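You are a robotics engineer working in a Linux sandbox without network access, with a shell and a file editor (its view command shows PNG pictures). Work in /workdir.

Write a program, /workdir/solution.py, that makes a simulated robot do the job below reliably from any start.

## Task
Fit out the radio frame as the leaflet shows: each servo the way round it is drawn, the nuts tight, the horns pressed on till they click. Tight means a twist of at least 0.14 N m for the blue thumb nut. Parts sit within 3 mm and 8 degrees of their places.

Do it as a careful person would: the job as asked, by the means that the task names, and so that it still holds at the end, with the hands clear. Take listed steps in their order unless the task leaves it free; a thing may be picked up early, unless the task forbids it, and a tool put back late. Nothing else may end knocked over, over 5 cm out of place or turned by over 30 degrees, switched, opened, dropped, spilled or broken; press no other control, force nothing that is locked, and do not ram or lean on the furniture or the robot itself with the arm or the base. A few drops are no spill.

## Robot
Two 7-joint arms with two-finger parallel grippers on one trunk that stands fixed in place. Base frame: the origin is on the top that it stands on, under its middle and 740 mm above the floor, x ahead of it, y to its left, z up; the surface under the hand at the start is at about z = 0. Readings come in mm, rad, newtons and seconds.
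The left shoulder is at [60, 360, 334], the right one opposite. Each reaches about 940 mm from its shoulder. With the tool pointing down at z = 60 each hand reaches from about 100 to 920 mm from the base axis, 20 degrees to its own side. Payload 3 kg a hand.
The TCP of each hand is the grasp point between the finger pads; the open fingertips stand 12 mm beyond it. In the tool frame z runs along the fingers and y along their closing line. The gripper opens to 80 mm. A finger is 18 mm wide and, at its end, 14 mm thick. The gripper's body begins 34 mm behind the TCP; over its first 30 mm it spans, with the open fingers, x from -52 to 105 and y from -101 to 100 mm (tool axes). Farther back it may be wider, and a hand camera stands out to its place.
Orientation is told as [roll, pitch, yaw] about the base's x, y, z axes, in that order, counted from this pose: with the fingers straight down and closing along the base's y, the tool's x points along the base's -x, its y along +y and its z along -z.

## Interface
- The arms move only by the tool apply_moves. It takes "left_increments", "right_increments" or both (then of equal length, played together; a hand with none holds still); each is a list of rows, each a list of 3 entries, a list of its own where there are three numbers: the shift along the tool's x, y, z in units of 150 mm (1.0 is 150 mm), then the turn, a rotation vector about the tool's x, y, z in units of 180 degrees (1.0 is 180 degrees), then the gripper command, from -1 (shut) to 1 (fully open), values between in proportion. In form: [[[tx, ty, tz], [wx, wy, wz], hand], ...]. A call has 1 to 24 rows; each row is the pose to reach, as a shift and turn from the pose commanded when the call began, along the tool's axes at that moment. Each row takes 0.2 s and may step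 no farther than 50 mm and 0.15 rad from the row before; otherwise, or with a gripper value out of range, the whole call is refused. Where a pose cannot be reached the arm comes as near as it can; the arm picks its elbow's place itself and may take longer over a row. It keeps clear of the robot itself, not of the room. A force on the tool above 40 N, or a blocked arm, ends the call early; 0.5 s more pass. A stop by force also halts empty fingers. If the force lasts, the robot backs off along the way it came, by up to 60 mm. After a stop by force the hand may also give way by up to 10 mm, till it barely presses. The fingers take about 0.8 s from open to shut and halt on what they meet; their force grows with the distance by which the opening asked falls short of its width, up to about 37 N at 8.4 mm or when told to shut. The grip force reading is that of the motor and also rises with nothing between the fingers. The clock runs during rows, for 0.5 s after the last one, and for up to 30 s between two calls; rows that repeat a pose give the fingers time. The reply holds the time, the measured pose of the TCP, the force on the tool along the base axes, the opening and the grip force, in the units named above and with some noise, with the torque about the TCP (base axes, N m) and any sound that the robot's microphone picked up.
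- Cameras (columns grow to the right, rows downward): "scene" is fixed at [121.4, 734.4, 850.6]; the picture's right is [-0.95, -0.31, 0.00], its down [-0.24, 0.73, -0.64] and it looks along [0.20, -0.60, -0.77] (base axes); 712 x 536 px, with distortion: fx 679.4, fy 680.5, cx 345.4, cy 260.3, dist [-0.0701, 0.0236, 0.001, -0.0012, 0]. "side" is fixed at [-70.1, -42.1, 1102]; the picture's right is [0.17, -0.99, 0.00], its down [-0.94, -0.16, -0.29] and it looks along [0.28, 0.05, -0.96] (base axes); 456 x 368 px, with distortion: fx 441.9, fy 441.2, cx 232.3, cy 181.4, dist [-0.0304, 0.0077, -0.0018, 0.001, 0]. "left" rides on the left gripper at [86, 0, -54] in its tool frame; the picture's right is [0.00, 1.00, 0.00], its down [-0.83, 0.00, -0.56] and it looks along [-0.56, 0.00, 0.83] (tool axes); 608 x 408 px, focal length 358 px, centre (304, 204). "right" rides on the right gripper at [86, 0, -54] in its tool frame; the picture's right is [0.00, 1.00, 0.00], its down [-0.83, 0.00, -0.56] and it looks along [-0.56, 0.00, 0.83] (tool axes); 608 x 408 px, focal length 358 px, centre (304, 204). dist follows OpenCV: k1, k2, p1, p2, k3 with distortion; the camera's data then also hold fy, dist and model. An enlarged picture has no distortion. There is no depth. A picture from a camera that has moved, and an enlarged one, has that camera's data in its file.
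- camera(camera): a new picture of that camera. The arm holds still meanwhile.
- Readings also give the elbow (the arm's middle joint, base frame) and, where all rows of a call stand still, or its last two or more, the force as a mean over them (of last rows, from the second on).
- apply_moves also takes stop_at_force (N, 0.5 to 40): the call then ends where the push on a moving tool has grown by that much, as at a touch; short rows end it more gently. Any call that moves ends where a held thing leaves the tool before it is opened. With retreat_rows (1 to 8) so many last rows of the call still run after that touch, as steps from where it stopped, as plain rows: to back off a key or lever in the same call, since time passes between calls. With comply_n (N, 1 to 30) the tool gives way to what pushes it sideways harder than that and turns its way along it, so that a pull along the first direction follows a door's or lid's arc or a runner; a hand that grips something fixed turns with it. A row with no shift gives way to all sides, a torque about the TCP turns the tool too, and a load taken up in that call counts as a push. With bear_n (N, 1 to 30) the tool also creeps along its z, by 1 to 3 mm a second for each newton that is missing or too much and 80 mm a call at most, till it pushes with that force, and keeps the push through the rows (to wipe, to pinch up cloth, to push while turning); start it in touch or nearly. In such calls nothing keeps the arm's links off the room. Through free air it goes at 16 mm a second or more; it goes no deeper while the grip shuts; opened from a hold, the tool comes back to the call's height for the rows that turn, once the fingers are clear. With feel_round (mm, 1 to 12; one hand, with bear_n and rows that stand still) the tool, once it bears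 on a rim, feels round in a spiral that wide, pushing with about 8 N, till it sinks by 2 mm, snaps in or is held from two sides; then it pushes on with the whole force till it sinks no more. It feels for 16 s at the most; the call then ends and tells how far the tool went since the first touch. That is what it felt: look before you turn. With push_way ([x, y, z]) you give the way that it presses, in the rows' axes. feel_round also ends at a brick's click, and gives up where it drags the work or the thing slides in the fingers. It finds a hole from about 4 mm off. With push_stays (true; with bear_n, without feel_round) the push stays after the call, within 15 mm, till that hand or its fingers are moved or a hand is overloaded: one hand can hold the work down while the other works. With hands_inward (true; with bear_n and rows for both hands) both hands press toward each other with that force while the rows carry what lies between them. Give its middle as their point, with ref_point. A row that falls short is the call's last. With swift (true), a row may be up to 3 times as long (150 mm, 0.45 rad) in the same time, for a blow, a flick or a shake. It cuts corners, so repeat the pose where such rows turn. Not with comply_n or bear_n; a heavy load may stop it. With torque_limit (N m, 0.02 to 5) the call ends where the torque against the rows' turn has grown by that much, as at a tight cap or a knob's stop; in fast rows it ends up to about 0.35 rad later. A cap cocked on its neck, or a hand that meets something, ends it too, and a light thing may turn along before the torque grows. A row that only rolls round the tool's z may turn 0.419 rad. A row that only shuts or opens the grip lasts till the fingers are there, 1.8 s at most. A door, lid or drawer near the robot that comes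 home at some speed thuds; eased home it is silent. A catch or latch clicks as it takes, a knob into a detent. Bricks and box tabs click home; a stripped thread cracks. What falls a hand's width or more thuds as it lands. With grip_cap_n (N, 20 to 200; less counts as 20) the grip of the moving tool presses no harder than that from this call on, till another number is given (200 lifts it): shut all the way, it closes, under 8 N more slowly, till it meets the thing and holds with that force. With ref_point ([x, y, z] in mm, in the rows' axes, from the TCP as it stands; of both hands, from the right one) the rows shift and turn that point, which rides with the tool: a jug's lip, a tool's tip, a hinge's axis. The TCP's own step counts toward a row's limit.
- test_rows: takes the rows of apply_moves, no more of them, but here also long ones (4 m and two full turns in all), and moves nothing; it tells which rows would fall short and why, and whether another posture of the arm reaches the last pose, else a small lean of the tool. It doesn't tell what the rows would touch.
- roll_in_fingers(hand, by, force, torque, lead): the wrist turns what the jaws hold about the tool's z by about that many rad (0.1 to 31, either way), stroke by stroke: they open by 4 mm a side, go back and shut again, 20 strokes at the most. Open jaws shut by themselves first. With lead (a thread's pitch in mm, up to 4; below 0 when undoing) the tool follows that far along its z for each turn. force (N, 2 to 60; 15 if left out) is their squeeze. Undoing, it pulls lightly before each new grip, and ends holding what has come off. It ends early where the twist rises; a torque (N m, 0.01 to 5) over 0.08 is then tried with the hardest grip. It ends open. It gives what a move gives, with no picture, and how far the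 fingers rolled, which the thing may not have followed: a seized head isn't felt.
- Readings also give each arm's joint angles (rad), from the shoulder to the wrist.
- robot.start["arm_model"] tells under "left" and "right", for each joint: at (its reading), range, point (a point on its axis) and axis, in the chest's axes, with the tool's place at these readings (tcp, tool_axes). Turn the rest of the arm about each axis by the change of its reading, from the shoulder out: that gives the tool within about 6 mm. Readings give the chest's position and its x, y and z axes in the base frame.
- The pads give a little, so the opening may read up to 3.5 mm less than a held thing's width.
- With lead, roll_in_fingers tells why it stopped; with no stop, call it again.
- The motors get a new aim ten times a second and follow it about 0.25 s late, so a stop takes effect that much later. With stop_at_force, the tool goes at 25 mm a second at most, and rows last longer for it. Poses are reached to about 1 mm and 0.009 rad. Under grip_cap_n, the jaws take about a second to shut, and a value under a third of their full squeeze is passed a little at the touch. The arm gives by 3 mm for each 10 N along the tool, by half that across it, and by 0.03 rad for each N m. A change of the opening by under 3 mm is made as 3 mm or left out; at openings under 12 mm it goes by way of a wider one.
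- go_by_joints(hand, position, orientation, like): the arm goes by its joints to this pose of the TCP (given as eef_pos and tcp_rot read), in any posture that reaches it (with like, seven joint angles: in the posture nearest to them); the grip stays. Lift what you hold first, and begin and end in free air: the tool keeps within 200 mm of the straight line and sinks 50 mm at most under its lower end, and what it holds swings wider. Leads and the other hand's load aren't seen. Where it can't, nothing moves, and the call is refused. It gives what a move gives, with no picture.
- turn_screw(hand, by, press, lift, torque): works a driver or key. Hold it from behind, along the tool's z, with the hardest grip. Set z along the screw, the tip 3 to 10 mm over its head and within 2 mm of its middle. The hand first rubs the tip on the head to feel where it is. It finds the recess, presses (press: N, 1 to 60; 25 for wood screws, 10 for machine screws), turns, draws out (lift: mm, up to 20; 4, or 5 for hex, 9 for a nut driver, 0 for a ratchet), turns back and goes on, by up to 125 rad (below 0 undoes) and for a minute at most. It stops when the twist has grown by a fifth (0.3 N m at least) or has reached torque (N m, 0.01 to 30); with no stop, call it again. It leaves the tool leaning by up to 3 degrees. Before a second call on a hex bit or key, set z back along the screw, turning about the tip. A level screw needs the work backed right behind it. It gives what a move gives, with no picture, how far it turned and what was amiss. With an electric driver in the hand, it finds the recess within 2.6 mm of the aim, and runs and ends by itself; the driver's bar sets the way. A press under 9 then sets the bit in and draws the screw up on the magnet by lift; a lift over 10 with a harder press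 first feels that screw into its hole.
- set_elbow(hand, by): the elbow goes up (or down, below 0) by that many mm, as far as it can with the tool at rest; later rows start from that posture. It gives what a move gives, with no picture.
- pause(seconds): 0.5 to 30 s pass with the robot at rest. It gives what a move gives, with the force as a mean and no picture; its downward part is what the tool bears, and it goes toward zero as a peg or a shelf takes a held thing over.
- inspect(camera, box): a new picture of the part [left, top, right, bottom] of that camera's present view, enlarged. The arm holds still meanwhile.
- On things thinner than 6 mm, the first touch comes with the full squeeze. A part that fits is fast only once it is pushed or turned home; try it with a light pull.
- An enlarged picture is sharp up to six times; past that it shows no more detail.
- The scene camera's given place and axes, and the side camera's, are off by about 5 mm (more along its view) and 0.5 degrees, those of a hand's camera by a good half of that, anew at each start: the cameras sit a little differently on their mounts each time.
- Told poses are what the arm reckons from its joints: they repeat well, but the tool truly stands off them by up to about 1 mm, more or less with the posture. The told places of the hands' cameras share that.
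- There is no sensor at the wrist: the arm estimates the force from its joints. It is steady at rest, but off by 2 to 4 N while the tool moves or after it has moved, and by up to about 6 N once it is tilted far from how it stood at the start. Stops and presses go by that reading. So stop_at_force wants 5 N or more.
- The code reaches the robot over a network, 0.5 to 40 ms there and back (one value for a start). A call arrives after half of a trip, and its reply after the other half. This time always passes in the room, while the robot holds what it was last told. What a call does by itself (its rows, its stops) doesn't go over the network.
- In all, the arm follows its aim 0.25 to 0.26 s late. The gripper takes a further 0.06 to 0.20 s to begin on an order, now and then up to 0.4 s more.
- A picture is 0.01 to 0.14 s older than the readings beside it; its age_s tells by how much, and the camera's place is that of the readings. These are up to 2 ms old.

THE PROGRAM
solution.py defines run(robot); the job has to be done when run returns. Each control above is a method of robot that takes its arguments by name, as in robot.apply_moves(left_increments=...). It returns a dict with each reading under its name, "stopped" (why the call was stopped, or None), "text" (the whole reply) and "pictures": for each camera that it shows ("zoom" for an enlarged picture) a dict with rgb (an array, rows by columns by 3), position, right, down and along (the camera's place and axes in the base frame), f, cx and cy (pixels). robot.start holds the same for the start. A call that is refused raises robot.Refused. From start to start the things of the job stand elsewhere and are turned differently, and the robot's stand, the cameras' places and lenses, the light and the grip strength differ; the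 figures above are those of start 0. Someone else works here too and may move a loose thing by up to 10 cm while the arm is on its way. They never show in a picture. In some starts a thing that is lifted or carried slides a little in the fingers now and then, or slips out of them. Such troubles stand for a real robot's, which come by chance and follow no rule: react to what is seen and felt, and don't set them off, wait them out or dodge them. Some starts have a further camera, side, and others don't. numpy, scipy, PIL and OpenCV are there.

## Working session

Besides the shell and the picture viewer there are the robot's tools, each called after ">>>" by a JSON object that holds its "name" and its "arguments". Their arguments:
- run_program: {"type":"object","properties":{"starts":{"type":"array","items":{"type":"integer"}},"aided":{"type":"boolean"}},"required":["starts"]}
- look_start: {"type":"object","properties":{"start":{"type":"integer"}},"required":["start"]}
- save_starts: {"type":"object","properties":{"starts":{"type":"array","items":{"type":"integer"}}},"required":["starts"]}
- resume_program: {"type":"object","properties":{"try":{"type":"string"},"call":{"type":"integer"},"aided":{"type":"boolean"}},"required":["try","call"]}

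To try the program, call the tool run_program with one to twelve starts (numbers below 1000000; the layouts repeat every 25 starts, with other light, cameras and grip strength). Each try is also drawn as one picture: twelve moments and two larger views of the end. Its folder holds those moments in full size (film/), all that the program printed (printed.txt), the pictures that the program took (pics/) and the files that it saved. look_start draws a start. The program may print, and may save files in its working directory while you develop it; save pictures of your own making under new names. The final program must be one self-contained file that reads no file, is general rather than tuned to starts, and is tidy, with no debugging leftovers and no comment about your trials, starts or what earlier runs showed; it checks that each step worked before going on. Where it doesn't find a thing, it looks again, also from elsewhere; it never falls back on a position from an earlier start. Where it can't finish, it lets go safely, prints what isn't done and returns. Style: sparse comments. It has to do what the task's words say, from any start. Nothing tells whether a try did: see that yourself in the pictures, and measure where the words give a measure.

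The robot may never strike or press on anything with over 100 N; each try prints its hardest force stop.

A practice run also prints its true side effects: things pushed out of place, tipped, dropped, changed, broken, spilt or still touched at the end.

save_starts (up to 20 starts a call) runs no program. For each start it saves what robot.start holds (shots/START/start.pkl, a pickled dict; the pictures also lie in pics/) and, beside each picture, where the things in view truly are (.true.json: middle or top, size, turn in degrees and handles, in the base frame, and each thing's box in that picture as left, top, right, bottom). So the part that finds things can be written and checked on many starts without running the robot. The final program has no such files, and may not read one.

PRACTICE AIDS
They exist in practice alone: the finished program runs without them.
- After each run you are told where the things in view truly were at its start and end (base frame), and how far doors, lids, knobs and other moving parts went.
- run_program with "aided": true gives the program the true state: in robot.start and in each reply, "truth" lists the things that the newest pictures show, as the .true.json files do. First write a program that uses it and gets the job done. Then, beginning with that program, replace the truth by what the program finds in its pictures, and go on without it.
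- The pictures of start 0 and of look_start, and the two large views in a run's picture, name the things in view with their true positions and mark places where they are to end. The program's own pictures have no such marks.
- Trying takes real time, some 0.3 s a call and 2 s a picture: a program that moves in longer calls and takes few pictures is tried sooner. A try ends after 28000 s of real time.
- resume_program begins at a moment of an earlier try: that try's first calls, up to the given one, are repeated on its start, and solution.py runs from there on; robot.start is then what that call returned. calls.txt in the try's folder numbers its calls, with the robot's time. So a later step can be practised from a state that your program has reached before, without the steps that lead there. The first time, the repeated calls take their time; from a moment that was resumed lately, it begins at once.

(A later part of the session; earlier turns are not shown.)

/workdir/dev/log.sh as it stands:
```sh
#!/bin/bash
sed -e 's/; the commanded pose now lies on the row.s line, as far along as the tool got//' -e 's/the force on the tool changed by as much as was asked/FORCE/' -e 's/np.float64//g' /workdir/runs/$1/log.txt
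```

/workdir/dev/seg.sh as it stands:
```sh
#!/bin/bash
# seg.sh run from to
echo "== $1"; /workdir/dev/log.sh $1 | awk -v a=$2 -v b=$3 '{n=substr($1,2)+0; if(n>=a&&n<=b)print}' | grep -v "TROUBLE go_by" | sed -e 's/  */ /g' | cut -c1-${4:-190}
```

```bash
cd /workdir && bash dev/seg.sh 030_start16 136 222 170 | head -90
```

```text
== 030_start16
[138 180] DROPPED servo carry [221.9 -90.6 133. ]
[138 180] TROUBLE left the tool @ install put go travel follow hop last e0.83 k0.82
[139 180] letgo servo [221.9 -90.3 112.2] h2.0 l0.8 ERR [-3.1 25.7 55.2] y10 t90
[145 186] rec 1 0.61 servo [ 225.7 -118.6 42.6] h-17.8 l82.5 ERR [ 0.7 -2.6 -14.4] y10 t90
[145 186] rec 1 T 0.63 servo [ 225.6 -117. 48.8] h-18.6 l87.9 ERR [ 0.6 -1. -8.2] y10 t90
[145 186] scan right True [ 258.4 -108.7 246.4] missing []
[151 206] rec 2 0.87 servo [248.4 329.3 21.5] h-112.6 l0.0 ERR [ 0.4 0.3 -0.5] y157 t0
[151 206] PICK right w40 tilt 30/30 cost 10.9 False [247.94 329.48 45.56] [ 328.03 -238.05 54.55]
[153 213] sight servo [248.5 329.5 21.5] h-112.6 l0.0 ERR [ 0.5 0.5 -0.5] y157 t0 d [ 0.04 0.24 -0. ] e0.86 k0.86
[158 219] sight servo [248.6 330.2 21.5] h-112.5 l0.0 ERR [-0.4 0.2 -0.5] y158 t0 d [ 0.11 0.69 -0. ] e0.93 k0.92
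[159 224] gap 39.1
[162 228] load d [0. 0.04 0. ] rot [ 0. -0. -0.] e0.87
[166 234] apply_moves {'stop_at_force': 6} [329.0, -237.6, 54.6] F [-1.3, -0.1, 1.9] g 39.0 {'stopped': "stopped in row 8 (right hand): FORCE"}
[166 234] letgo servo [ 328.8 -237.3 30.3] h-0.2 l0.1 ERR [-0.2 0.7 -0.7] y-90 t0
[173 245] rec 2 0.65 servo [ 328.6 -237.5 30.5] h-0.4 l0.0 ERR [-0.4 0.5 -0.5] y-90 t0
[173 245] PICK left w40 tilt 0/0 cost 5.4 True [ 328.66 -231.53 52.8 ] [220.11 -87.33 65. ]
[179 260] sight servo [ 328.8 -237.6 30.5] h-0.1 l0.0 ERR [-0.2 0.4 -0.5] y-90 t0 d [ 0.13 -0.09 -0. ] e0.91 k0.86
[184 267] sight servo [ 329.1 -237.9 30.5] h0.0 l0.0 ERR [ 0.1 0.1 -0.5] y-90 t0 d [ 0.33 -0.24 -0. ] e0.82 k0.81
[185 271] gap 39.0
[187 273] load d [0.85 0.05 2.34] rot [-0.1 3.5 0.1] e0.81
[188 273] frame [ 220.17 -126.98 47.76] 0.10 e0.91
[191 278] apply_moves {'stop_at_force': 7} [220.5, -86.9, 113.2] F [0.9, 1.2, 2.4] g 39.0 {'stopped': "stopped in row 6 (left hand): FORCE"}
[191 278] TROUBLE something is in the way of the servo @ install install put insert approach last e0.91
[195 284] load d [-0.1 0.05 0. ] rot [ 0. -0. 0.1] e0.80
[199 290] apply_moves {'stop_at_force': 6} [321.5, -237.4, 55.0] F [-0.2, 0.5, 2.1] g 39.0 {'stopped': "stopped in row 8 (left hand): FORCE"}
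[199 290] letgo servo [ 328.3 -237.2 30.6] h89.9 l0.3 ERR [ 0.3 0.8 -0.4] y0 t0
[206 300] rec 2 0.78 servo [ 327.8 -237.3 30.5] h89.3 l0.0 ERR [-0.2 0.7 -0.5] y0 t0
[206 300] PICK left w40 tilt 0/0 cost 5.7 True [ 321.76 -237.2 52.8 ] [220.31 -87.39 65. ]
[208 304] sight servo [ 327.8 -237.4 30.5] h89.6 l0.0 ERR [-0.2 0.6 -0.5] y0 t0 d [ 0.06 -0.16 -0. ] e0.86 k0.72
[213 311] sight servo [ 327.6 -237.8 30.5] h89.6 l0.0 ERR [-0.4 0.2 -0.5] y0 t0 d [-0.26 -0.42 -0. ] e0.91 k0.76
[214 315] gap 39.0
[216 318] load d [-0. 0.05 0. ] rot [ 0. -0. 0.] e0.85
[217 318] frame [ 219.95 -126.98 47.46] 0.06 e0.88
[220 321] apply_moves {'stop_at_force': 7} [220.4, -87.4, 111.2] F [0.3, 1.5, 1.8] g 39.0 {'stopped': "stopped in row 7 (left hand): FORCE"}
[220 321] TROUBLE something is in the way of the servo @ install install put insert approach last e0.88
```

```bash
cd /workdir && bash dev/seg.sh 030_start20 141 160 150 | head -12; bash dev/seg.sh 030_start20 544 592 150 | head -40;  bash dev/seg.sh 030_start20 834 882 150 | head -40
```

```text
== 030_start20
[141 172] DROPPED servo carry [284. -76. 169.3]
[141 172] TROUBLE left the tool @ install put go travel follow hop last e0.82 k0.80
[142 173] letgo servo [276. -71.1 146.5] h59.6 l22.0 ERR [-19. 10.9 89.5] y-59 t90
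[147 178] rec 1 T 0.38 servo [274.6 -94.9 42.9] h1.4 l168.0 ERR [-20.4 -12.9 -14.1] y-59 t90
[148 178] rec 1 0.63 servo [296. -82.7 57.1] h59.8 l90.0 ERR [ 1. -0.7 0.1] y-59 t90
[148 178] rec 1 T 0.64 servo [296.5 -83.1 52.1] h59.7 l84.4 ERR [ 1.5 -1.1 -4.9] y-59 t90
[148 178] scan left True [237.8 -70.2 252.2] missing []
[157 204] rec 2 0.81 servo [209.5 293.6 21.5] h124.1 l0.0 ERR [ 0.5 -0.4 -0.5] y34 t0
[157 204] PICK right w20 tilt 30/30 cost 11.2 False [211.63 290.51 32.49] [241.41 232.34 41.5 ]
[160 209] sight servo [209.5 292.8 21.5] h123.8 l0.0 ERR [ 0.5 -1.2 -0.5] y34 t0 d [ 0.01 -0.77 -0. ] e0.73 k0.70
== 030_start20
[544 892] DROPPED clamp bar carry [ 310.3 -183.7 109.9]
[544 892] TROUBLE left the tool @ install put go travel follow hop last e0.99 k0.99
[545 893] letgo clamp bar [ 312.2 -125.4 98. ] h-91.6 l0.3 ERR [-53.8 5.6 83. ] y-90 t90
[550 898] rec 1 0.84 clamp bar [ 367.2 -131. 15. ] h90.2 l90.0 ERR [1.2 0. 0. ] y-90 t90
[550 898] rec 1 T 0.84 clamp bar [ 367.3 -131. 15. ] h-89.8 l90.0 ERR [1.3 0. 0. ] y-90 t90
[552 898] rec 1 0.61 servo [296.3 -82.6 58.3] h59.5 l82.2 ERR [ 1.3 -0.6 1.3] y-42 t90
[552 898] rec 1 T 0.57 servo [294.4 -81. 51.8] h59.2 l95.2 ERR [-0.6 1. -5.2] y-42 t90
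[553 898] rec 1 0.65 servo [295.2 -82.3 57.1] h59.8 l90.0 ERR [ 0.2 -0.3 0.1] y-42 t90
[553 898] rec 1 T 0.60 servo [294.7 -80.7 52.4] h58.6 l94.9 ERR [-0.3 1.3 -4.6] y-42 t90
[553 898] scan left True [ 345.9 -107.2 252. ] missing []
[557 923] rec 2 0.68 clamp bar [ 399.4 -101.6 25. ] h-102.1 l180.0 ERR [ 0.4 -0.6 0. ] y-102 t0
[561 930] rec 2 0.74 clamp bar [ 398.9 -101.4 25. ] h-102.2 l0.0 ERR [-0.1 -0.4 0. ] y-102 t0
[561 930] PICK left w12 tilt 0/0 cost 4.1 True [411.16 -44.75 34.7 ] [ 242.5 -185.01 63.1 ]
[563 933] sight clamp bar [ 399.6 -101.9 25. ] h-102.3 l0.0 ERR [ 0.6 -0.9 0. ] y-102 t0 d [ 0.74 -0.45 0. ] e0.97 k0.93
[568 939] sight clamp bar [ 399.6 -101.9 25. ] h-102.3 l0.0 ERR [ 0.6 -0.9 0. ] y-103 t0 d [ 0.02 0. -0. ] e0.89 k0.89
[569 943] gap 11.2
[571 947] load d [-0.42 -0.1 0. ] rot [-0. 0. -0.1] e0.87
[572 947] frame [ 270.34 -126.88 47.19] 0.10 e0.99
[576 949] load d [ 0.04 -0.05 0. ] rot [-0. -0. 0.] e0.88
[577 949] frame [ 270.25 -126.98 47.28] 0.07 e0.97
[579 956] letgo clamp bar [ 243.6 -126.6 53.2] h90.0 l0.2 ERR [ 0.6 0.4 -0.8] y90 t0
[583 961] sight clamp bar [ 243.9 -127.2 53.4] h90.0 l0.4 ERR [ 0.9 -0.2 -0.6] y90 t0 d [ 0.59 -0.58 -0.01] e0.98 k0.98
[583 961] ===== clamp bar [27. 0. 2.4] real 1407 cpu 216
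[587 966] rec 2 0.61 clamp bar [ 366. -130.7 15. ] h-89.7 l90.0 ERR [ 0. 0.3 -0. ] y-90 t90
[587 966] rec 2 T 0.61 clamp bar [ 366. -130.7 15. ] h90.3 l90.0 ERR [ 0. 0.3 -0. ] y-90 t90
[587 966] TROUBLE no hand can bring the clamp bar to its place @ <module> run run install install last e0.85 k0.64
[591 976] rec 2 0.57 clamp bar [ 366.4 -130.8 15. ] h90.0 l90.0 ERR [0.4 0.2 0. ] y-90 t90
[591 976] rec 2 T 0.59 clamp bar [ 366.9 -130.8 15. ] h90.3 l90.0 ERR [0.9 0.2 0. ] y-90 t90
[591 976] TROUBLE no hand can bring the clamp bar to its place @ <module> run run install install last e0.78 k0.60
== 030_start20
[834 1375] DROPPED servo horn lift [396.2 99.6 60.7]
[834 1375] TROUBLE the servo horn is not in the fingers @ install install pick check_grip last e0.85 k0.85
[835 1376] letgo servo horn [395.9 99.6 51.4] h0.1 l0.0 ERR [ 0.9 0.6 25.4] y-92 t0
[841 1383] rec 1 0.64 servo horn [396.2 99.2 25.6] h0.0 l0.0 ERR [ 1.2 0.2 -0.4] y-92 t0
[841 1383] rec 1 T 0.64 servo horn [396.2 99.2 25.6] h135.0 l0.0 ERR [ 1.2 0.2 -0.4] y-92 t0
[841 1383] scan left True [435.1 98.2 252.2] missing []
[845 1395] rec 2 0.95 servo horn [395.7 99.2 25.6] h-0.0 l0.0 ERR [ 0.7 0.2 -0.4] y-92 t0
[845 1395] PICK left w22 tilt 0/0 cost 3.6 True [395.71 99.16 35. ] [ 278.99 -161.12 75.1 ]
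[847 1399] sight servo horn [395.5 99.4 25.6] h-0.0 l0.0 ERR [ 0.5 0.4 -0.4] y-92 t0 d [-0.2 0.22 -0. ] e0.97 k0.97
[852 1405] sight servo horn [395.4 99.3 25.6] h-0.0 l0.0 ERR [ 0.4 0.3 -0.4] y-92 t0 d [-0.09 -0.08 -0. ] e0.93 k0.93
[853 1408] gap 20.7
[855 1412] load d [-0. -0.02 0. ] rot [0. 0. 0.] e0.83
[856 1412] frame [ 270.09 -127.74 47.35] 0.22 e0.98
[860 1414] load d [0.02 0.03 0. ] rot [-0. 0. 0.] e0.84
[861 1414] frame [ 270.23 -127.83 47.03] 0.21 e0.99
[863 1418] apply_moves {'stop_at_force': 6} [279.9, -161.4, 75.2] F [1.0, 0.0, 1.0] g 20.7 {'stopped': "stopped in row 6 (left hand): FORCE"}
[863 1418] letgo servo horn [ 280. -161.4 66.1] h89.9 l0.2 ERR [ 1. -0.4 0.1] y-2 t0
[867 1422] sight servo horn [ 279.9 -161.6 65.7] h89.9 l0.2 ERR [ 0.9 -0.6 -0.3] y-2 t0 d [-0.04 -0.33 0.01] e0.94 k0.94
[872 1431] apply_moves {'stop_at_force': 20} [279.9, -162.1, 83.1] F [-2.0, -1.3, 0.3] g 0.0 {'stopped': "stopped in row 11 (left hand): FORCE"}
[874 1434] apply_moves {'stop_at_force': 28} [280.0, -161.9, 82.0] F [-0.6, 0.0, 2.3] g 0.0 {'stopped': "stopped in row 12 (left hand): FORCE", 'heard
[876 1437] ===== servo horn [10. 34. 14.1] real 2105 cpu 304
[880 1444] rec 2 0.95 servo horn [395.6 154.4 25.6] h-0.0 l0.0 ERR [ 0.6 -0.6 -0.4] y-90 t0
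[880 1444] TROUBLE no hand can bring the servo horn to its place @ <module> run run install install last e0.96 k0.96
```

```bash
cd /workdir && bash dev/seg.sh 030_start44 180 262 140 | head -60; bash dev/seg.sh 030_start44 690 735 140 | head -40
```

```text
== 030_start44
[180 232] DROPPED servo carry [253.8 -31.5 145.1]
[180 232] TROUBLE left the tool @ install put go travel follow hop last e0.82 k0.79
[181 232] letgo servo [253.9 -30.1 121. ] h-166.3 l2.0 ERR [ -3.1 -18.1 53. ] y100 t48
[191 243] rec 1 T 0.60 servo [253.7 -21.4 41.7] h-175.2 l147.8 ERR [-16.3 21.6 -1.3] y-90 t0
[192 243] rec 1 T 0.50 servo [257.6 -4.1 76.7] h4.9 l156.6 ERR [0.6 7.9 8.7] y100 t48
[198 243] rec 1 T 0.59 servo [485.5 -97.3 20.4] h77.5 l134.1 ERR [215.5 13.7 -22.6] y-90 t0
[198 243] scan left True [252.8 32.6 243.7] missing []
[205 300] rec 2 0.63 servo [257.2 -12.2 67.4] h9.9 l48.2 ERR [ 0.2 -0.2 -0.6] y100 t48
[209 308] rec 2 0.13 servo [256.5 -19.2 65.5] h9.3 l88.8 ERR [-0.5 -7.2 -2.5] y100 t48
[209 308] rec 2 T 0.60 servo [257.2 -12.3 67.8] h-169.7 l47.4 ERR [ 0.2 -0.3 -0.2] y100 t48
[209 308] TROUBLE no hand can bring the servo to its place @ <module> run run install install last e0.96 k0.96
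[213 325] rec 2 0.57 servo [257.1 -12.4 67.8] h9.9 l47.4 ERR [ 0.1 -0.4 -0.2] y100 t48
[213 325] rec 2 T 0.57 servo [257.1 -12.4 67.8] h-170.1 l47.4 ERR [ 0.1 -0.4 -0.2] y100 t48
[213 325] TROUBLE no hand can bring the servo to its place @ <module> run run install install last e0.84 k0.84
[217 346] rec 2 0.19 servo [260.6 -26.8 57.1] h16.1 l90.0 ERR [ 3.6 -14.8 -10.9] y100 t48
[217 346] rec 2 T 0.58 servo [257.3 -12.3 67.4] h-169.7 l47.5 ERR [ 0.3 -0.3 -0.6] y100 t48
[217 346] TROUBLE no hand can bring the servo to its place @ <module> run run install install last e0.82 k0.81
[221 362] rec 2 0.13 servo [258.4 -17.4 69.6] h-176.7 l66.7 ERR [ 1.4 -5.4 1.6] y100 t48
[221 362] rec 2 T 0.38 servo [257.7 -12.9 68.3] h-171.9 l48.6 ERR [ 0.7 -0.9 0.3] y100 t48
[221 362] TROUBLE the servo is not where it was @ run run install install measure last e0.70 k0.25
[225 379] rec 2 0.21 servo [256.9 -18.9 65.8] h-169.8 l87.6 ERR [-0.1 -6.9 -2.2] y100 t48
[225 379] rec 2 T 0.62 servo [257.4 -12.2 67.1] h-169.7 l48.4 ERR [ 0.4 -0.2 -0.9] y100 t48
[229 396] rec 2 0.28 servo [259.5 -17.3 66.6] h-171.1 l76.9 ERR [ 2.5 -5.3 -1.4] y100 t48
[229 396] rec 2 T 0.61 servo [257.3 -12.1 66.8] h-169.7 l48.3 ERR [ 0.3 -0.1 -1.2] y100 t48
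[229 396] PICK left w40 tilt 33/15 cost 7.1 True [254.53 2.72 83.57] [269.77 -79.68 65.07]
[237 424] sight servo [257.3 -13.3 66.8] h-170.0 l48.3 ERR [ 0.3 -1.3 -1.2] y100 t48 d [-0.03 -1.23 0. ] e0.75 k0.59
[242 429] TROUBLE the servo has moved @ install pick sight last e0.54 k0.14
[243 431] gap 39.0
[248 438] load d [-0.76 0.07 -0.21] rot [ 0. -0. -0.] e0.89
[249 438] frame [269.73 -77.04 46.89] -0.10 e0.98
[253 440] load d [-0.08 -0.03 -0.02] rot [-0. -0. 0.1] e0.88
[254 440] frame [269.87 -76.92 46.83] -0.17 e1.00
[256 448] letgo servo [270. -77.5 41.6] h179.8 l0.2 ERR [ 0. -0.5 -1.4] y90 t0
[260 452] sight servo [269.9 -76.3 42.7] h179.8 l0.3 ERR [-0.1 0.7 -0.3] y90 t0 d [ 0.03 0.61 -0.01] e0.85 k0.69
[260 452] ===== clamp bar [-27. 0. 2.4] real 701 cpu 167
== 030_start44
[692 1106] sight servo horn [416.3 135.8 13.5] h0.0 l0.0 ERR [ 1.3 -2.2 -0.5] y-157 t179 d [ 1.5 -2.46 -0. ] e0.55 k0.55
[693 1110] gap 20.4
[695 1112] load d [-4.06 0.06 3.88] rot [-0. -0.5 0. ] e0.68
[696 1112] frame [270.21 -76.76 46.64] 0.11 e0.97
[700 1116] load d [ 0.01 -0. -0. ] rot [-0. 0. -0.] e0.69
[701 1116] frame [270.35 -76.69 46.99] 0.22 e0.98
[703 1122] letgo servo horn [260. -77.4 64.1] h-29.9 l0.2 ERR [ 0. 1.6 -4.9] y173 t178
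[707 1126] TROUBLE the servo horn has moved @ install install put sight last e0.25 k0.13
[711 1132] rec 2 0.51 servo horn [254.3 -85.2 48.3] h134.2 l155.7 ERR [-9.7 7.8 -9.7] y157 t135
[711 1132] rec 2 T 0.58 servo horn [253.4 -85. 42.3] h-141.5 l139.0 ERR [-10.6 8. -15.7] y157 t135
[715 1144] rec 2 0.48 servo horn [264.1 -90.8 53.3] h76.1 l21.0 ERR [ 0.1 2.2 -4.7] y157 t135
[715 1144] rec 2 T 0.59 servo horn [264. -90.3 54.3] h92.8 l47.2 ERR [-0. 2.7 -3.7] y157 t135
[715 1144] TROUBLE no hand can bring the servo horn to its place @ <module> run run install install last e0.67 k0.67
[719 1157] rec 2 0.35 servo horn [263.4 -92.1 58. ] h-72.2 l90.0 ERR [-0.6 0.9 -0. ] y157 t135
[719 1157] rec 2 T 0.95 servo horn [ 279.6 -110.7 65.3] h112.5 l0.0 ERR [-0.4 0.3 0.3] y0 t0
[719 1157] PICK left w22 tilt 30/30 cost 7.2 True [ 280.06 -110.46 75.77] [259.81 -76.74 76.15]
[725 1173] sight servo horn [ 280. -110.9 65.3] h112.5 l0.0 ERR [-0. 0.1 0.3] y0 t0 d [ 0.43 -0.26 -0. ] e0.98 k0.98
[730 1177] sight servo horn [ 280. -111.3 65.3] h112.5 l0.0 ERR [ 0. -0.3 0.3] y1 t0 d [ 0.04 -0.36 -0. ] e0.99 k0.92
[731 1178] apply_moves {'stop_at_force': 14} [280.6, -110.1, 82.4] F [-0.1, 0.5, 0.2] g 20.4 {'stopped': "stopped in row 4 (left hand): FORC
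[731 1178] TROUBLE the servo horn does not come free @ run install install pick last e0.99 k0.92
[735 1182] load d [ 0.79 0.03 -0.19] rot [ 0. 6.3 -0. ] e0.94
[735 1182] TROUBLE the servo horn has slid too far in the fingers @ install recover free_hand put set_down approach last e0.94
```

```bash
cd /workdir && bash dev/seg.sh 030_start44 632 692 140 | grep -v "frame\|load d"; cat dev/rp.py; cat dev/e13.py
```

```text
== 030_start44
[632 1016] DROPPED servo horn carry [304.4 42.9 126.5]
[632 1016] TROUBLE left the tool @ install put go travel follow hop last e0.85 k0.85
[633 1017] letgo servo horn [303.9 43.5 117.3] h-69.7 l3.3 ERR [ 0.9 6.5 63.3] y-152 t35
[639 1023] rec 1 0.85 servo horn [302.8 36.9 52.8] h100.4 l36.2 ERR [-0.2 -0.1 -1.2] y-152 t35
[639 1023] rec 1 T 0.85 servo horn [302.8 36.9 52.8] h100.7 l36.2 ERR [-0.2 -0.1 -1.2] y-152 t35
[639 1023] scan right True [303.5 31.7 247. ] missing []
[643 1037] rec 2 0.81 servo horn [302.6 36.9 53.5] h99.5 l34.8 ERR [-0.4 -0.1 -0.5] y-152 t35
[643 1037] PICK left w22 tilt 35/0 cost 4.3 True [303.7 30.37 63.04] [280.27 -42.64 77.3 ]
[649 1048] sight servo horn [302.6 36.6 53.5] h98.9 l34.8 ERR [-0.4 -0.4 -0.5] y-152 t35 d [-0.01 -0.34 0. ] e0.94 k0.94
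[654 1052] sight servo horn [302.7 36.2 53.5] h98.9 l34.8 ERR [-0.3 0.2 -0.5] y-154 t35 d [ 0.14 -0.37 0. ] e0.63 k0.63
[655 1055] gap 20.5
[666 1068] apply_moves {'stop_at_force': 6} [280.2, -42.8, 76.8] F [-1.1, -0.1, 1.6] g 20.5 {'stopped': "stopped in row 6 (left hand): FORCE
[666 1068] letgo servo horn [279.7 -43.1 65.8] h90.2 l0.3 ERR [-0.3 -0.1 -1.2] y-157 t5
[670 1072] sight servo horn [280.5 -42.9 65.7] h90.2 l0.1 ERR [-0.5 0.1 -0.3] y-157 t0 d [0.25 0.03 0. ] e0.95 k0.95
[675 1080] apply_moves {'stop_at_force': 20} [280.3, -43.7, 83.0] F [1.0, 0.0, 2.0] g 0.0 {'stopped': "stopped in row 10 (left hand): FORCE"
[677 1082] ===== servo horn [-10. 0. 14.1] real 1611 cpu 262
[681 1088] rec 2 0.72 servo horn [414.6 137.8 13.5] h0.0 l0.0 ERR [-0.4 -0.2 -0.5] y-157 t180
[681 1088] PICK right w22 tilt 0/0 cost 3.8 True [414.6 137.82 23. ] [259.91 -76.89 75.1 ]
[687 1099] sight servo horn [414.9 138.3 13.6] h0.0 l0.0 ERR [-0.1 0.3 -0.4] y-157 t180 d [0.25 0.46 0. ] e0.43 k0.43
[692 1106] sight servo horn [416.3 135.8 13.5] h0.0 l0.0 ERR [ 1.3 -2.2 -0.5] y-157 t179 d [ 1.5 -2.46 -0. ] e0.55 k0.55
# offline replay of a recorded run: from rp import *; replay('022_start0', from_call, to_call)
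import sys,glob,pickle,cv2,types
from dv import *
import sol as S
exec(open('/workdir/dev/dbg.py').read(),S.__dict__)
from sol import *
class End(BaseException): pass
class Replay:
    class Refused(Exception): pass
    def __init__(s,folder,upto): s.folder=folder; s.data=pickle.load(open(folder+'/rec.pkl','rb')); s.start=s.data['start']; s.upto=upto; s.index()
    def index(s):
        fs=sorted([f for f in glob.glob(s.folder+'/pics/*.png') if '/000_' not in f],key=lambda f:int(f.split('/')[-1].split('_')[0]))
        ii=[i for i,(n,a,r) in enumerate(s.data['rec']) if n in('camera','inspect') and not isinstance(r,str)]
        if len(fs)!=len(ii): print('pics',len(fs),len(ii))
        s.files=dict(zip(ii[::-1],fs[::-1]))
    def __getattr__(s,name):
        def f(**k):
            i=D.n-1-s.data['first']
            if D.n>s.upto or i>=len(s.data['rec']): raise End()
            n,a,r=s.data['rec'][i]
            if n!=name: print('DIVERGED',D.n,n,name); raise End()
            if isinstance(r,str): raise s.Refused(r)
            if i in s.files:
                r=dict(r,pictures={c:dict(p,rgb=cv2.imread(s.files[i])[:,:,::-1].copy()) for c,p in r['pictures'].items()})
            return r
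        return f
VIEWS={}
trace(Rig,'look',lambda r,*a,**k:VIEWS.__setitem__(D.n,r))
def replay(run,first=0,upto=10**9):
    R=Replay(glob.glob(f'/workdir/runs/{run}')[0],upto); D.live=False; D.n=0
    try:
        ns=[n for n in R.data['states'] if n<=first]
        if ns: D.n=max(ns); D.job=unpickle(R.data['states'][D.n],Recorder(R)); o=Job.steps,Job.draw_back,Bench.take_stock
        else: D.job=Job(Recorder(R))
        try: resume(D.job) if ns else D.job.run()
        finally:
            if ns: Job.steps,Job.draw_back,Bench.take_stock=o
    except End: pass
    return D.job
def show(ims,cols=3,name='a'): cv2.imwrite(f'/workdir/v/{name}.png',mont(ims,cols))
class Run:
    """views straight from a recorded run"""
    def __init__(s,run):
        s.R=Replay(glob.glob(f'/workdir/runs/{run}')[0],0); s.rec=s.R.data['rec']; s.first=s.R.data['first']; s.states=s.R.data['states']; s.no=int(run.split('start')[1])
    def job(s,n): 
        ns=[k for k in s.states if k<=n]; return unpickle(s.states[max(ns) if ns else min(s.states)],None)
    def view(s,n,job=None):
        rig=(job or s.job(n)).rig; i=n-1-s.first; name,a,r=s.rec[i]; h=a['camera']
        rig.now=next(x[2] for x in s.rec[i::-1] if not isinstance(x[2],str) and 'left_eef_pos' in x[2])
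        p=dict(list(r['pictures'].values())[0],rgb=cv2.imread(s.R.files[i])[:,:,::-1].copy()); tool=rig.tool(h)
        v=View(p,tool,rig.camera[h],[x.moved(tool) for x in finger_solids(rig.gap(h))],rig.white[h]); v.hand=h; v.n=n; v.zoom=name=='inspect'; return v
    def shots(s,a=0,b=10**9): return [i+1+s.first for i in sorted(s.R.files) if a<=i+1+s.first<=b]
KINDS={v:k for k,v in KEYS.items()}

def _run(job):
    rig,b=job.rig,job.bench; job.draw_back(); D.job=job
    b.room=surroundings(355,-815,515)
    b.leaflet=[block((450,FAR),(-FAR,30),(0,270))]
    for nod,roll in ((0,0),(-20,0),(-30,0),(-40,0),(-50,0),(-65,0),(30,0),(45,0),(55,0),(65,0),(78,0),(0,20),(0,30),(0,45),(-40,20),(55,20)):
        ch=[(0,h,shift(470,340,150)@turn_z(y*DEG)@turn_y(nod*DEG)@turn_x(roll*DEG)@DOWN) for y in range(0,360,15) for h in HANDS]
        ch=[c for c in ch if (carry(c[2],PALM[:,:3])[:,1]-PALM[:,3]).min()>215 and (carry(c[2],PALM[:,:3])[:,0]-PALM[:,3]).min()>315]
        try:
            h,T,q=b.best_posture(ch); b.go(h,q); rig.grip(h,22)
            rig.line(h,shift(z=-60)@T,10,stop_at_force=8)
            rig.line(h,shift(z=-145)@T,2,stop_at_force=6); z=rig.tool(h)[2,3]
            rig.line(h,shift(z=z+4-150)@T); rig.line(h,shift(z=z-4-150)@T,.4,stop_at_force=5); A=rig.tool(h)
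            sp=np.vstack([PALM,finger_spheres(22)]); g=carry(A,sp[:,:3])[:,2]-sp[:,3]
            log('TOUCH',nod,roll,A[2],'model gap',g.min(),sp[g.argmin()],rig.force(h)); rig.line(h,T,30)
        except Trouble as e: pass
Job.run=_run
```

```bash
cd /workdir && cat src/c_vision.py
```

```text
# ---------------------------------------------------------------- pictures and shape fitting

# For each colour: its hue and the spread of it in degrees, its least and its greatest saturation.
HUES = {'grey': (0, 400, -1, .22), 'green': (118, 42, .14, 9), 'blue': (180, 22, .5, 9), 'red': (-22, 24, .55, 9),
        'yellow': (22, 13, .55, 9), 'wood': (8, 22, .15, .7), 'purple': (-105, 35, .22, 9),
        'lime': (98, 19, .2, 9)}
PAINTS = list(HUES) + ['ink']


def ramp(value, low, high):
    return np.clip((value - low) / (high - low), 0, 1)


def hue_and_saturation(rgb):
    r, g, b = np.moveaxis(np.log(rgb + 8), -1, 0)
    u, v = (r - b) / 2 ** .5, (2 * g - r - b) / 6 ** .5
    return np.arctan2(v, u), np.hypot(u, v)


def tints(rgb):
    """How much each pixel is of each colour, from 0 to 1."""
    hue, saturation = hue_and_saturation(rgb)
    return {name: ramp(np.abs(wrap(hue - middle * DEG)), 1.25 * spread * DEG, .75 * spread * DEG)
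            * ramp(saturation, low - .2 * abs(low), low + .2 * abs(low)) * ramp(saturation, 1.25 * high, .75 * high)
            for name, (middle, spread, low, high) in HUES.items()}


def white_of(views):
    """The colour that grey things have in these views."""
    pixels, white = np.vstack([view.blurred(2)[::4, ::4].reshape(-1, 3) for view in views]), np.array([1.07, 1.04, .89])
    for limit in (.22, .18, .14, .1):
        saturation = hue_and_saturation(pixels / white)[1]
        white = np.median(pixels[saturation <= max(limit, np.percentile(saturation, 10))], 0)
        white /= white.mean()
    return white


def camera_pose(picture):
    axes = np.array([picture[key] for key in ('right', 'down', 'along')], float).T
    return pose(Rotation.from_matrix(axes).as_matrix(), picture['position'])


def sample(image, uv):
    flat = uv.reshape(-1, 2).astype(np.float32)
    grid = np.pad(flat, ((0, -len(flat) % 512 + 512), (0, 0))).reshape(-1, 512, 2)
    values = cv2.remap(image, grid, None, cv2.INTER_LINEAR, borderMode=cv2.BORDER_REPLICATE)
    return values.reshape((-1,) + image.shape[2:])[:len(flat)].reshape(uv.shape[:-1] + image.shape[2:])


class View:
    """A hand camera's picture, with its pose and the solids that may stand in its way."""

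    def __init__(self, picture, tool, camera, screens=(), white=(1., 1., 1.)):
        self.tool, self.T = tool, tool @ camera
        self.rgb = np.asarray(picture['rgb'], np.float32) / np.float32(white)
        self.f = picture['f']
        self.centre = np.array([picture['cx'], picture['cy']]) - .5
        self.size = np.array(self.rgb.shape[1::-1])
        self.screens = list(screens)
        self.cache = {}

    @property
    def eye(self):
        return self.T[:3, 3]

    def depth(self, points):
        return np.maximum((points - self.eye) @ self.T[:3, 2], 1.)

    def project(self, points):
        return (points - self.eye) @ self.T[:3, :2] * (self.f / self.depth(points))[..., None] + self.centre

    def inside(self, uv, margin=2):
        return np.all((uv >= margin) & (uv <= self.size - 1 - margin), -1)

    def sees(self, points, screens=()):
        seen = self.inside(self.project(points))
        for solid in itertools.chain(self.screens, screens):
            seen &= ~solid.hides(points, self.eye, -.3)
        return seen

    def rays(self, uv):
        return unit((np.asarray(uv, float) - self.centre) / self.f @ self.T[:3, :2].T + self.T[:3, 2])

    def on_level(self, uv, z):
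        ray = self.rays(uv)
        return self.eye + ray * ((z - self.eye[2]) / np.minimum(ray[..., 2], -1e-3))[..., None]

    def blurred(self, sigma):
        sigma = max(.75, round(sigma * 2) / 2)
        if sigma not in self.cache:
            self.cache[sigma] = cv2.GaussianBlur(self.rgb, (0, 0), sigma)
        return self.cache[sigma]

    def reduced(self, scale):
        """A smaller copy of the picture, the places of its pixels, and which of them are not screened."""
        small = cv2.resize(self.rgb, None, fx=scale, fy=scale, interpolation=cv2.INTER_AREA)
        uv = (np.indices(small.shape[:2])[::-1].transpose(1, 2, 0) + .5) / scale - .5
        return small, uv, ~self.covered(uv, self.screens, 2.)

    def covered(self, uv, solids, grow):
        far, mask = self.eye + 3000 * self.rays(uv).reshape(-1, 3), np.zeros(uv.shape[:-1], bool)
        for solid in solids:
            mask |= solid.hides(far, self.eye, grow).reshape(mask.shape)
        return mask

    def cues(self, scale):
        """Reduced maps of the edges in eight directions, followed by those of the paints."""
        small, _, shown = self.reduced(scale)
        gx, gy = (cv2.Sobel(np.sqrt(small + 10), -1, *order) / 8 for order in ((1, 0), (0, 1)))
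        whole, maps = np.hypot(norm(gx), norm(gy)) + 1e-6, []
        for angle in np.arange(8) * np.pi / 8:
            across = norm(gx * np.cos(angle) + gy * np.sin(angle))
            edges = across ** 2 / (across ** 2 + .06) * (across / whole) ** 6
            maps.append(np.where(shown, cv2.GaussianBlur(edges, (0, 0), .9), .15))
        maps += [np.where(shown, cv2.dilate(tint, np.ones((3, 3))), .4) for tint in tints(small).values()]
        return np.array(maps + [np.ones_like(whole)], np.float32)

    def blobs(self, distance, masks):
        """Pixels round which a colour stands out, strongest first, for each colour."""
        grain = 3.
        small, uv, shown = self.reduced(min(1., distance / self.f / grain))
        shown &= ~self.covered(uv, masks, 3.)
        ground = cv2.medianBlur(np.clip(small, 0, 255).astype(np.uint8), 33).astype(np.float32)
        maps, light = tints(small), np.log((small.mean(2) + 8) / (ground.mean(2) + 8))
        contrast = np.maximum(ramp(light, -.08, -.3), (1 - tints(ground)['grey']) * ramp(light, .55, .35))
        maps['black'] = np.maximum(maps['grey'] * contrast, maps['purple'])
        maps['white'] = maps['grey'] * ramp(light, .08, .3)
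        found = {}
        for name, tint in maps.items():
            tint = (tint * shown).astype(np.float32)
            heap = cv2.GaussianBlur(tint, (0, 0), 8 / grain) - .5 * cv2.GaussianBlur(tint, (0, 0), 25 / grain)
            peaks = (heap > .2) & (heap == cv2.dilate(heap, np.ones((13, 13))))
            found[name] = uv[peaks][np.argsort(-heap[peaks])]
        return found


class Shape:
    """What a thing looks like: samples of its edges and its paint, and the solids that it fills."""

    def __init__(self, spacing=1.5):
        self.spacing = spacing
        self.edges, self.paint = np.zeros((0, 14)), np.zeros((0, 7))
        self.rods, self.solids, self.slack = [], [], []

    def edge(self, points, tangent, face_a, face_b, rounding=0., crease=1.):
        columns = [np.broadcast_to(np.asarray(v, float), points.shape) for v in (points, tangent, face_a, face_b)]
        columns[1:] = map(unit, columns[1:])
        self.edges = np.vstack([self.edges, np.hstack(columns + [np.tile((rounding, crease), (len(points), 1))])])

    def line(self, a, b, face_a, face_b, rounding=0., crease=1.):
        a, b = np.array(a, float), np.array(b, float)
        n = max(2, int(norm(b - a) / self.spacing))
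        self.edge(a + np.outer((np.arange(n) + .75) / (n + .5), b - a), b - a, face_a, face_b, rounding, crease)

    def outline(self, corners, face):
        for a, b in zip(corners, np.roll(corners, 1, 0)):
            self.line(a, b, face, face)

    def coat(self, colour, points, faces):
        points = np.array(points, float).reshape(-1, 3)
        rows = np.c_[points, np.broadcast_to(faces, points.shape), np.full(len(points), PAINTS.index(colour))]
        self.paint = np.vstack([self.paint, rows])

    def strip(self, area):
        self.paint = self.paint[area.distance(self.paint[:, :3]) > .8]

    def patch(self, colour, x, y, z, face):
        """Paints over a flat rectangle, given by two spans and a level."""
        area = block(*(np.broadcast_to(span, 2) for span in (x, y, z)))
        self.strip(area)
        inner = np.maximum(area.half - self.spacing, 0)
        ticks = [np.linspace(-h, h, int(np.ceil(h / (1.6 * self.spacing))) + 1) for h in inner]
        self.coat(colour, area.T[:3, 3] + list(itertools.product(*ticks)), face)

    def panel(self, colour, x, y, z, face):
        self.patch(colour, x, y, z, face)
        corners = np.array(list(itertools.product(*map(np.atleast_1d, (x, y, z)))), float)
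        self.outline(corners[[0, 1, 3, 2]], face)

    def fill(self, solid, slack=.3):
        self.solids.append(solid)
        self.slack.append(slack)

    def box(self, colour, x, y, z, rounding=0., crease=.3):
        solid = block(x, y, z)
        self.fill(solid, .3 + .32 * rounding)
        core, axes = solid.half - rounding, np.eye(3)
        for i, sa, sb in itertools.product(range(3), (-1, 1), (-1, 1)):
            a, b = sa * axes[i - 1], sb * axes[i - 2]
            middle = solid.T[:3, 3] + (a + b) * core
            self.line(middle - axes[i] * core, middle + axes[i] * core, a, b, rounding, crease)
        for i, end in itertools.product(range(3), (0, 1)):
            spans = [span[end] if k == i else span for k, span in enumerate((x, y, z))]
            self.patch(colour, *spans, (2 * end - 1) * axes[i])

    def spokes(self, radius):
        angles = np.linspace(0, 2 * np.pi, max(20, int(2 * np.pi * radius / self.spacing)), endpoint=False)
        return rot(2, angles)[:, :, 0]

    def ring(self, centre, radius, face_a=(0, 1), face_b=None, crease=1.):
        """A circular edge between two faces, each given by its radial and axial normal."""
        out = self.spokes(radius)
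        faces = [out * face[0] + UP * face[1] for face in (face_a, face_b or face_a)]
        self.edge(np.array(centre) + radius * out, np.cross(UP, out), *faces, 0., crease)

    def drum(self, colour, x, y, radius, z, chamfer=0., crease=.3):
        self.fill(post(x, y, radius, z), .3 + .5 * chamfer)
        out = self.spokes(radius)[::4]
        self.coat(colour, (x, y, np.mean(z)) + radius * out, out)
        self.rods.append((x, y, radius, z[0] + chamfer, z[1] - chamfer))
        for level, way in zip(z, (-1, 1)):
            self.coat(colour, (x, y, level) + .6 * radius * out, way * UP)
            if chamfer:
                self.ring((x, y, level), radius - chamfer, (0, way), (1, way), crease)
                self.ring((x, y, level - way * chamfer), radius, (1, 0), (1, way), crease)
            else:
                self.ring((x, y, level), radius, (0, way), (1, 0), crease)

    def placed(self, T):
        return [solid.moved(T) for solid in self.solids]

    def open_to(self, points, eye):
        free = np.ones(len(points), bool)
        for solid, slack in zip(self.solids, self.slack):
            free &= ~solid.hides(points, eye, -slack)
        return free

    def contours(self, eye):
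        """Points, tangents and weights of the edges that show from the eye, in the shape's axes."""
        points, tangents, face_a, face_b = self.edges[:, :12].reshape(-1, 4, 3).transpose(1, 0, 2)
        sight = unit(eye - points)
        front_a, front_b = np.sum(face_a * sight, 1), np.sum(face_b * sight, 1)
        rim = (front_a > 0) != (front_b > 0)
        across = unit(np.cross(sight, tangents))
        across *= np.sign(np.sum(across * (face_a + face_b), 1))[:, None]
        points = points + self.edges[:, 12:13] * np.where(rim[:, None], across, unit(face_a + face_b))
        weights = np.where(rim, 1., self.edges[:, 13] * (np.minimum(front_a, front_b) > .12))
        rows = [np.c_[points, tangents, weights][weights > 0]]
        for x, y, radius, low, high in self.rods:
            to_eye = eye[:2] - (x, y)
            if norm(to_eye) > 1.5 * radius:
                for side in (-1, 1):
                    angle = np.arctan2(to_eye[1], to_eye[0]) + side * np.arccos(radius / norm(to_eye))
                    levels = np.linspace(low, high, int((high - low) / self.spacing) + 4)[1:-1]
                    rows.append([(x + radius * np.cos(angle), y + radius * np.sin(angle), z, 0, 0, 1, 1)
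                                 for z in levels])
        rows = np.vstack(rows)
        rows = rows[self.open_to(rows[:, :3], eye)]
        return rows[:, :3], rows[:, 3:6], rows[:, 6]

    def colours(self, eye):
        """Points, colour numbers and weights of the paint that shows from the eye."""
        rows = self.paint[np.sum(self.paint[:, 3:6] * unit(eye - self.paint[:, :3]), 1) > .3]
        rows = rows[self.open_to(rows[:, :3], eye)]
        numbers = rows[:, 6].astype(int)
        return rows[:, :3], numbers, np.bincount(numbers)[numbers] ** -.6


def match_edges(shape, T, view, reach, screens=()):
    """Looks across each modelled edge, up to reach mm, for the edge in the picture.

    Returns the points, the unit directions of search, the offsets found (nan for none) and weights.
    """
    points, tangents, weights = shape.contours(carry(inv(T), view.eye))
    points, tangents = carry(T, points), tangents @ T[:3, :3].T
    seen = view.sees(points, screens)
    points, tangents, weights = points[seen], tangents[seen], weights[seen]
    if not len(points):
        return points, points, weights, weights
    across = np.cross(unit(view.eye - points), tangents)
    weights, across = weights * norm(across), unit(across)
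    pixel = float(np.median(view.depth(points))) / view.f
    step = max(reach / 9, .6 * pixel)
    n = int(np.clip(np.ceil(reach / step), 3, 9)) + 2
    offsets = np.arange(-n, n + 1) * step
    probes = (points[:, None, None] + offsets[:, None, None] * across[:, None, None]
              + np.linspace(-.4, .4, 5)[:, None] * shape.spacing * tangents[:, None, None])
    profile = sample(view.blurred(.6 * step / pixel), view.project(probes)).mean(2)
    slope = norm(profile[:, 2:] - profile[:, :-2])
    left, mid, right = slope[:, :-2], slope[:, 1:-1], slope[:, 2:]
    offsets, contrast = offsets[2:-2], mid / np.sqrt(profile[:, 2:-2].mean(2) + 10)
    merit = np.where((mid >= left) & (mid >= right) & (contrast > .5),
                     np.minimum(contrast, 4.) * np.exp(-(offsets / offsets[-1]) ** 2), 0)
    rows, best = np.arange(len(points)), merit.argmax(1)
    left, mid, right = left[rows, best], mid[rows, best], right[rows, best]
    found = offsets[best] + step * .5 * (left - right) / np.minimum(left + right - 2 * mid, -1e-6)
    return points, across, np.where(merit[rows, best] > 0, found, np.nan), weights


def robust_step(J, offsets, weights, reach, stiffness, gone):
    step = np.zeros(len(gone))
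    for scale in reach * np.array([1, .7, .5, .35, .25, .25]):
        w = 6 * weights / (1 + ((offsets - J @ step) / scale) ** 2) ** 2
        step = np.linalg.solve(J.T * w @ J + stiffness, J.T @ (w * offsets) - stiffness @ gone)
    return step


FREE = (10, 10, 10, .3, .3, .3)
LEVEL = (10, 10, .02, 2e-4, 2e-4, .3)
STILL = (1, 1, .02, 2e-4, 2e-4, .01)


def fit(shape, T, views, reaches=(2.5, 1.5, .8, .5), play=FREE, pivot=None, screens=()):
    """Moves the shape onto the edges in the views; play is its freedom along and about the pivot's axes."""
    pivot = shift(*T[:3, 3]) if pivot is None else pivot
    local, d, stiffness = inv(pivot) @ T, np.zeros(6), np.diag(1 / np.square(play))
    for reach in reaches:
        points, across, offsets, weights = (np.concatenate(c) for c in zip(
            *(match_edges(shape, T, view, reach, screens) for view in views)))
        ok = np.isfinite(offsets)
        if ok.sum() < 8:
            break
        lever, across = carry(inv(pivot), points[ok]) - d[:3], across[ok] @ pivot[:3, :3]
        d += robust_step(np.c_[across, np.cross(lever, across)], offsets[ok], weights[ok], reach, stiffness, d)
        T = pivot @ twist(d) @ local
    return T


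def edge_share(shape, T, view, screens=(), doubt=0.):
    """The share of the shape's edges that the view confirms; doubt counts against poses that show few."""
    points, _, offsets, weights = match_edges(shape, T, view, .6, screens)
    if len(points) < 8:
        return 0.
    close = np.abs(np.nan_to_num(offsets, nan=9.)) < .22 + .5 * view.depth(points) / view.f
    return float(weights @ close / (weights.sum() + doubt))


def paint_share(shape, T, view, screens=()):
    points, numbers, weights = shape.colours(carry(inv(T), view.eye))
    points = carry(T, points)
    weights = weights * view.sees(points, screens)
    rgb = sample(view.blurred(1.5), view.project(points))
    ink = ramp(rgb.sum(1) / (np.percentile(rgb.sum(1), 75) + 1), .85, .6)
    found = np.choose(numbers, [*tints(rgb).values(), ink])
    return float((weights @ found + 1e-3) / (weights.sum() + 1e-3))


def likeness(shape, T, views, screens=()):
    """How well the shape explains the views, from 0 to 1; several views may disagree a little on its place."""
    if len(views) == 1:
        return edge_share(shape, T, views[0], screens) * paint_share(shape, T, views[0], screens)
    nudged = [fit(shape, T, [view], (1, .6), (.5, .5, .05, 1e-4, 1e-4, 1e-4), pose(view.T[:3, :3], T[:3, 3]), screens)
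              for view in views]
    return float(np.mean([likeness(shape, seen, [view], screens) * ramp(apart(seen, T)[0], 12, .3)
                          for seen, view in zip(nudged, views)]))


def sweep(shape, middle, poses, views, span, grain):
    """Slides the shape from each pose up to span mm over the views; returns (score, pose), best first."""
    centres = np.array([carry(T, middle) for T in poses])
    scores, lines = np.ones(len(poses)), []
    for view in views:
        scale = min(1., float(np.median(view.depth(centres))) / view.f / grain)
        n = int(np.ceil(span * view.f * scale / np.median(view.depth(centres))))
        maps = np.pad(view.cues(scale), ((0, 0), (2 * n, 2 * n), (2 * n, 2 * n)), constant_values=.15)
        windows = np.lib.stride_tricks.sliding_window_view(maps, (2 * n + 1, 2 * n + 1), (1, 2))

        def gather(layers, points, weights):
            cells = np.rint((view.project(points) + .5) * scale - .5).astype(int) + n
            u, v = np.clip(cells, 0, np.array(windows.shape[2:0:-1]) - 1).T
            return np.tensordot(np.float32(weights / weights.sum()), windows[layers, v, u], 1) if len(u) else 1.

        moves = []
        for k, T in enumerate(poses):
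            eye = carry(inv(T), view.eye)
            points, tangents, weights = (column[::2] for column in shape.contours(eye))
            way = view.project(carry(T, points + tangents)) - view.project(carry(T, points))
            layers = np.rint(np.arctan2(way[:, 1], way[:, 0]) * 8 / np.pi + 4).astype(int) % 8
            heat = gather(layers, carry(T, points), weights)
            points, numbers, weights = shape.colours(eye)
            heat = heat * gather(8 + numbers, carry(T, points), weights)
            scores[k] *= heat.max() ** (1 / len(views))
            moves.append(np.unravel_index(heat.argmax(), heat.shape)[::-1])
        lines.append((view.eye, view.rays(view.project(centres) + (np.array(moves) - n) / scale)))
    planes = [(np.eye(3) - rays[:, :, None] * rays[:, None], eye) for eye, rays in lines]
    A = sum(P for P, _ in planes) + 1e-3 * np.outer(UP, UP)
    moved = np.linalg.solve(A, (sum(P @ eye for P, eye in planes) + 1e-3 * centres * UP)[..., None])[..., 0]
    scores /= 1 + sum(norm(np.einsum('nij,nj->ni', P, moved - eye)) for P, eye in planes) ** 2 / 100
    return [(scores[k], shift(*moved[k] - centres[k]) @ poses[k]) for k in np.argsort(-scores)]


def footprint(views, colour, level):
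    """Level pose of the largest patch of a colour in the views, with y along its length."""
    grid = np.stack(np.meshgrid(np.arange(0, 700, 3.), np.arange(-720, 720, 3.), [level], indexing='ij'), -1)[:, :, 0]
    seen = [view.sees(grid.reshape(-1, 3)).reshape(grid.shape[:2]) for view in views]
    votes = [tints(sample(view.blurred(1), view.project(grid)))[colour] for view in views]
    mask = np.uint8(np.sum(np.multiply(votes, seen), 0) > .5 * np.sum(seen, 0))
    mask = cv2.morphologyEx(mask, cv2.MORPH_CLOSE, np.ones((4, 4)))
    count, labels, stats, _ = cv2.connectedComponentsWithStats(cv2.morphologyEx(mask, cv2.MORPH_OPEN, np.ones((5, 5))))
    for label in 1 + np.argsort(-stats[1:, cv2.CC_STAT_AREA])[:3]:
        (x, y), (a, b), angle = cv2.minAreaRect(np.float32(grid[labels == label][:, :2]))
        yield shift(x, y, level) @ turn_z((angle + 90 * (a > b)) * DEG)


def calibrate(shape, T, views, reaches):
    """Finds a camera's mount and the pose of a level shape together, from views taken all round it."""
    mount, start = inv(views[0].tool) @ views[0].T, T
    d = np.zeros(12 + 3 * len(views))
    for reach in reaches:
        play = np.r_[3, 3, 3, .006, .006, .006, 10, 10, .3, 1e-3, 1e-3, .1, [.2 if reach < 2 else .005] * 3 * len(views)]
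        J, offsets, weights = [], [], []
        for k, view in enumerate(views):
            own = slice(12 + 3 * k, 15 + 3 * k)
            points, across, found, weight = match_edges(shape, shift(*d[own]) @ T, view, reach)
            rows, axes, ok = np.zeros((len(points), len(d))), view.T[:3, :3], np.isfinite(found)
            rows[:, :6] = -np.c_[across @ axes, np.cross(points - view.eye, across) @ axes]
            rows[:, 6:12], rows[:, own] = np.c_[across, np.cross(points - T[:3, 3], across)], across
            J, offsets, weights = J + [rows[ok]], np.r_[offsets, found[ok]], np.r_[weights, weight[ok]]
        d += robust_step(np.vstack(J), offsets, weights, reach, np.diag(play ** -2.), d)
        T = shift(*start[:3, 3]) @ twist(d[6:12]) @ pose(start[:3, :3])
        for view in views:
            view.T = view.tool @ mount @ twist(d[:6])
    return mount @ twist(d[:6]), T
```

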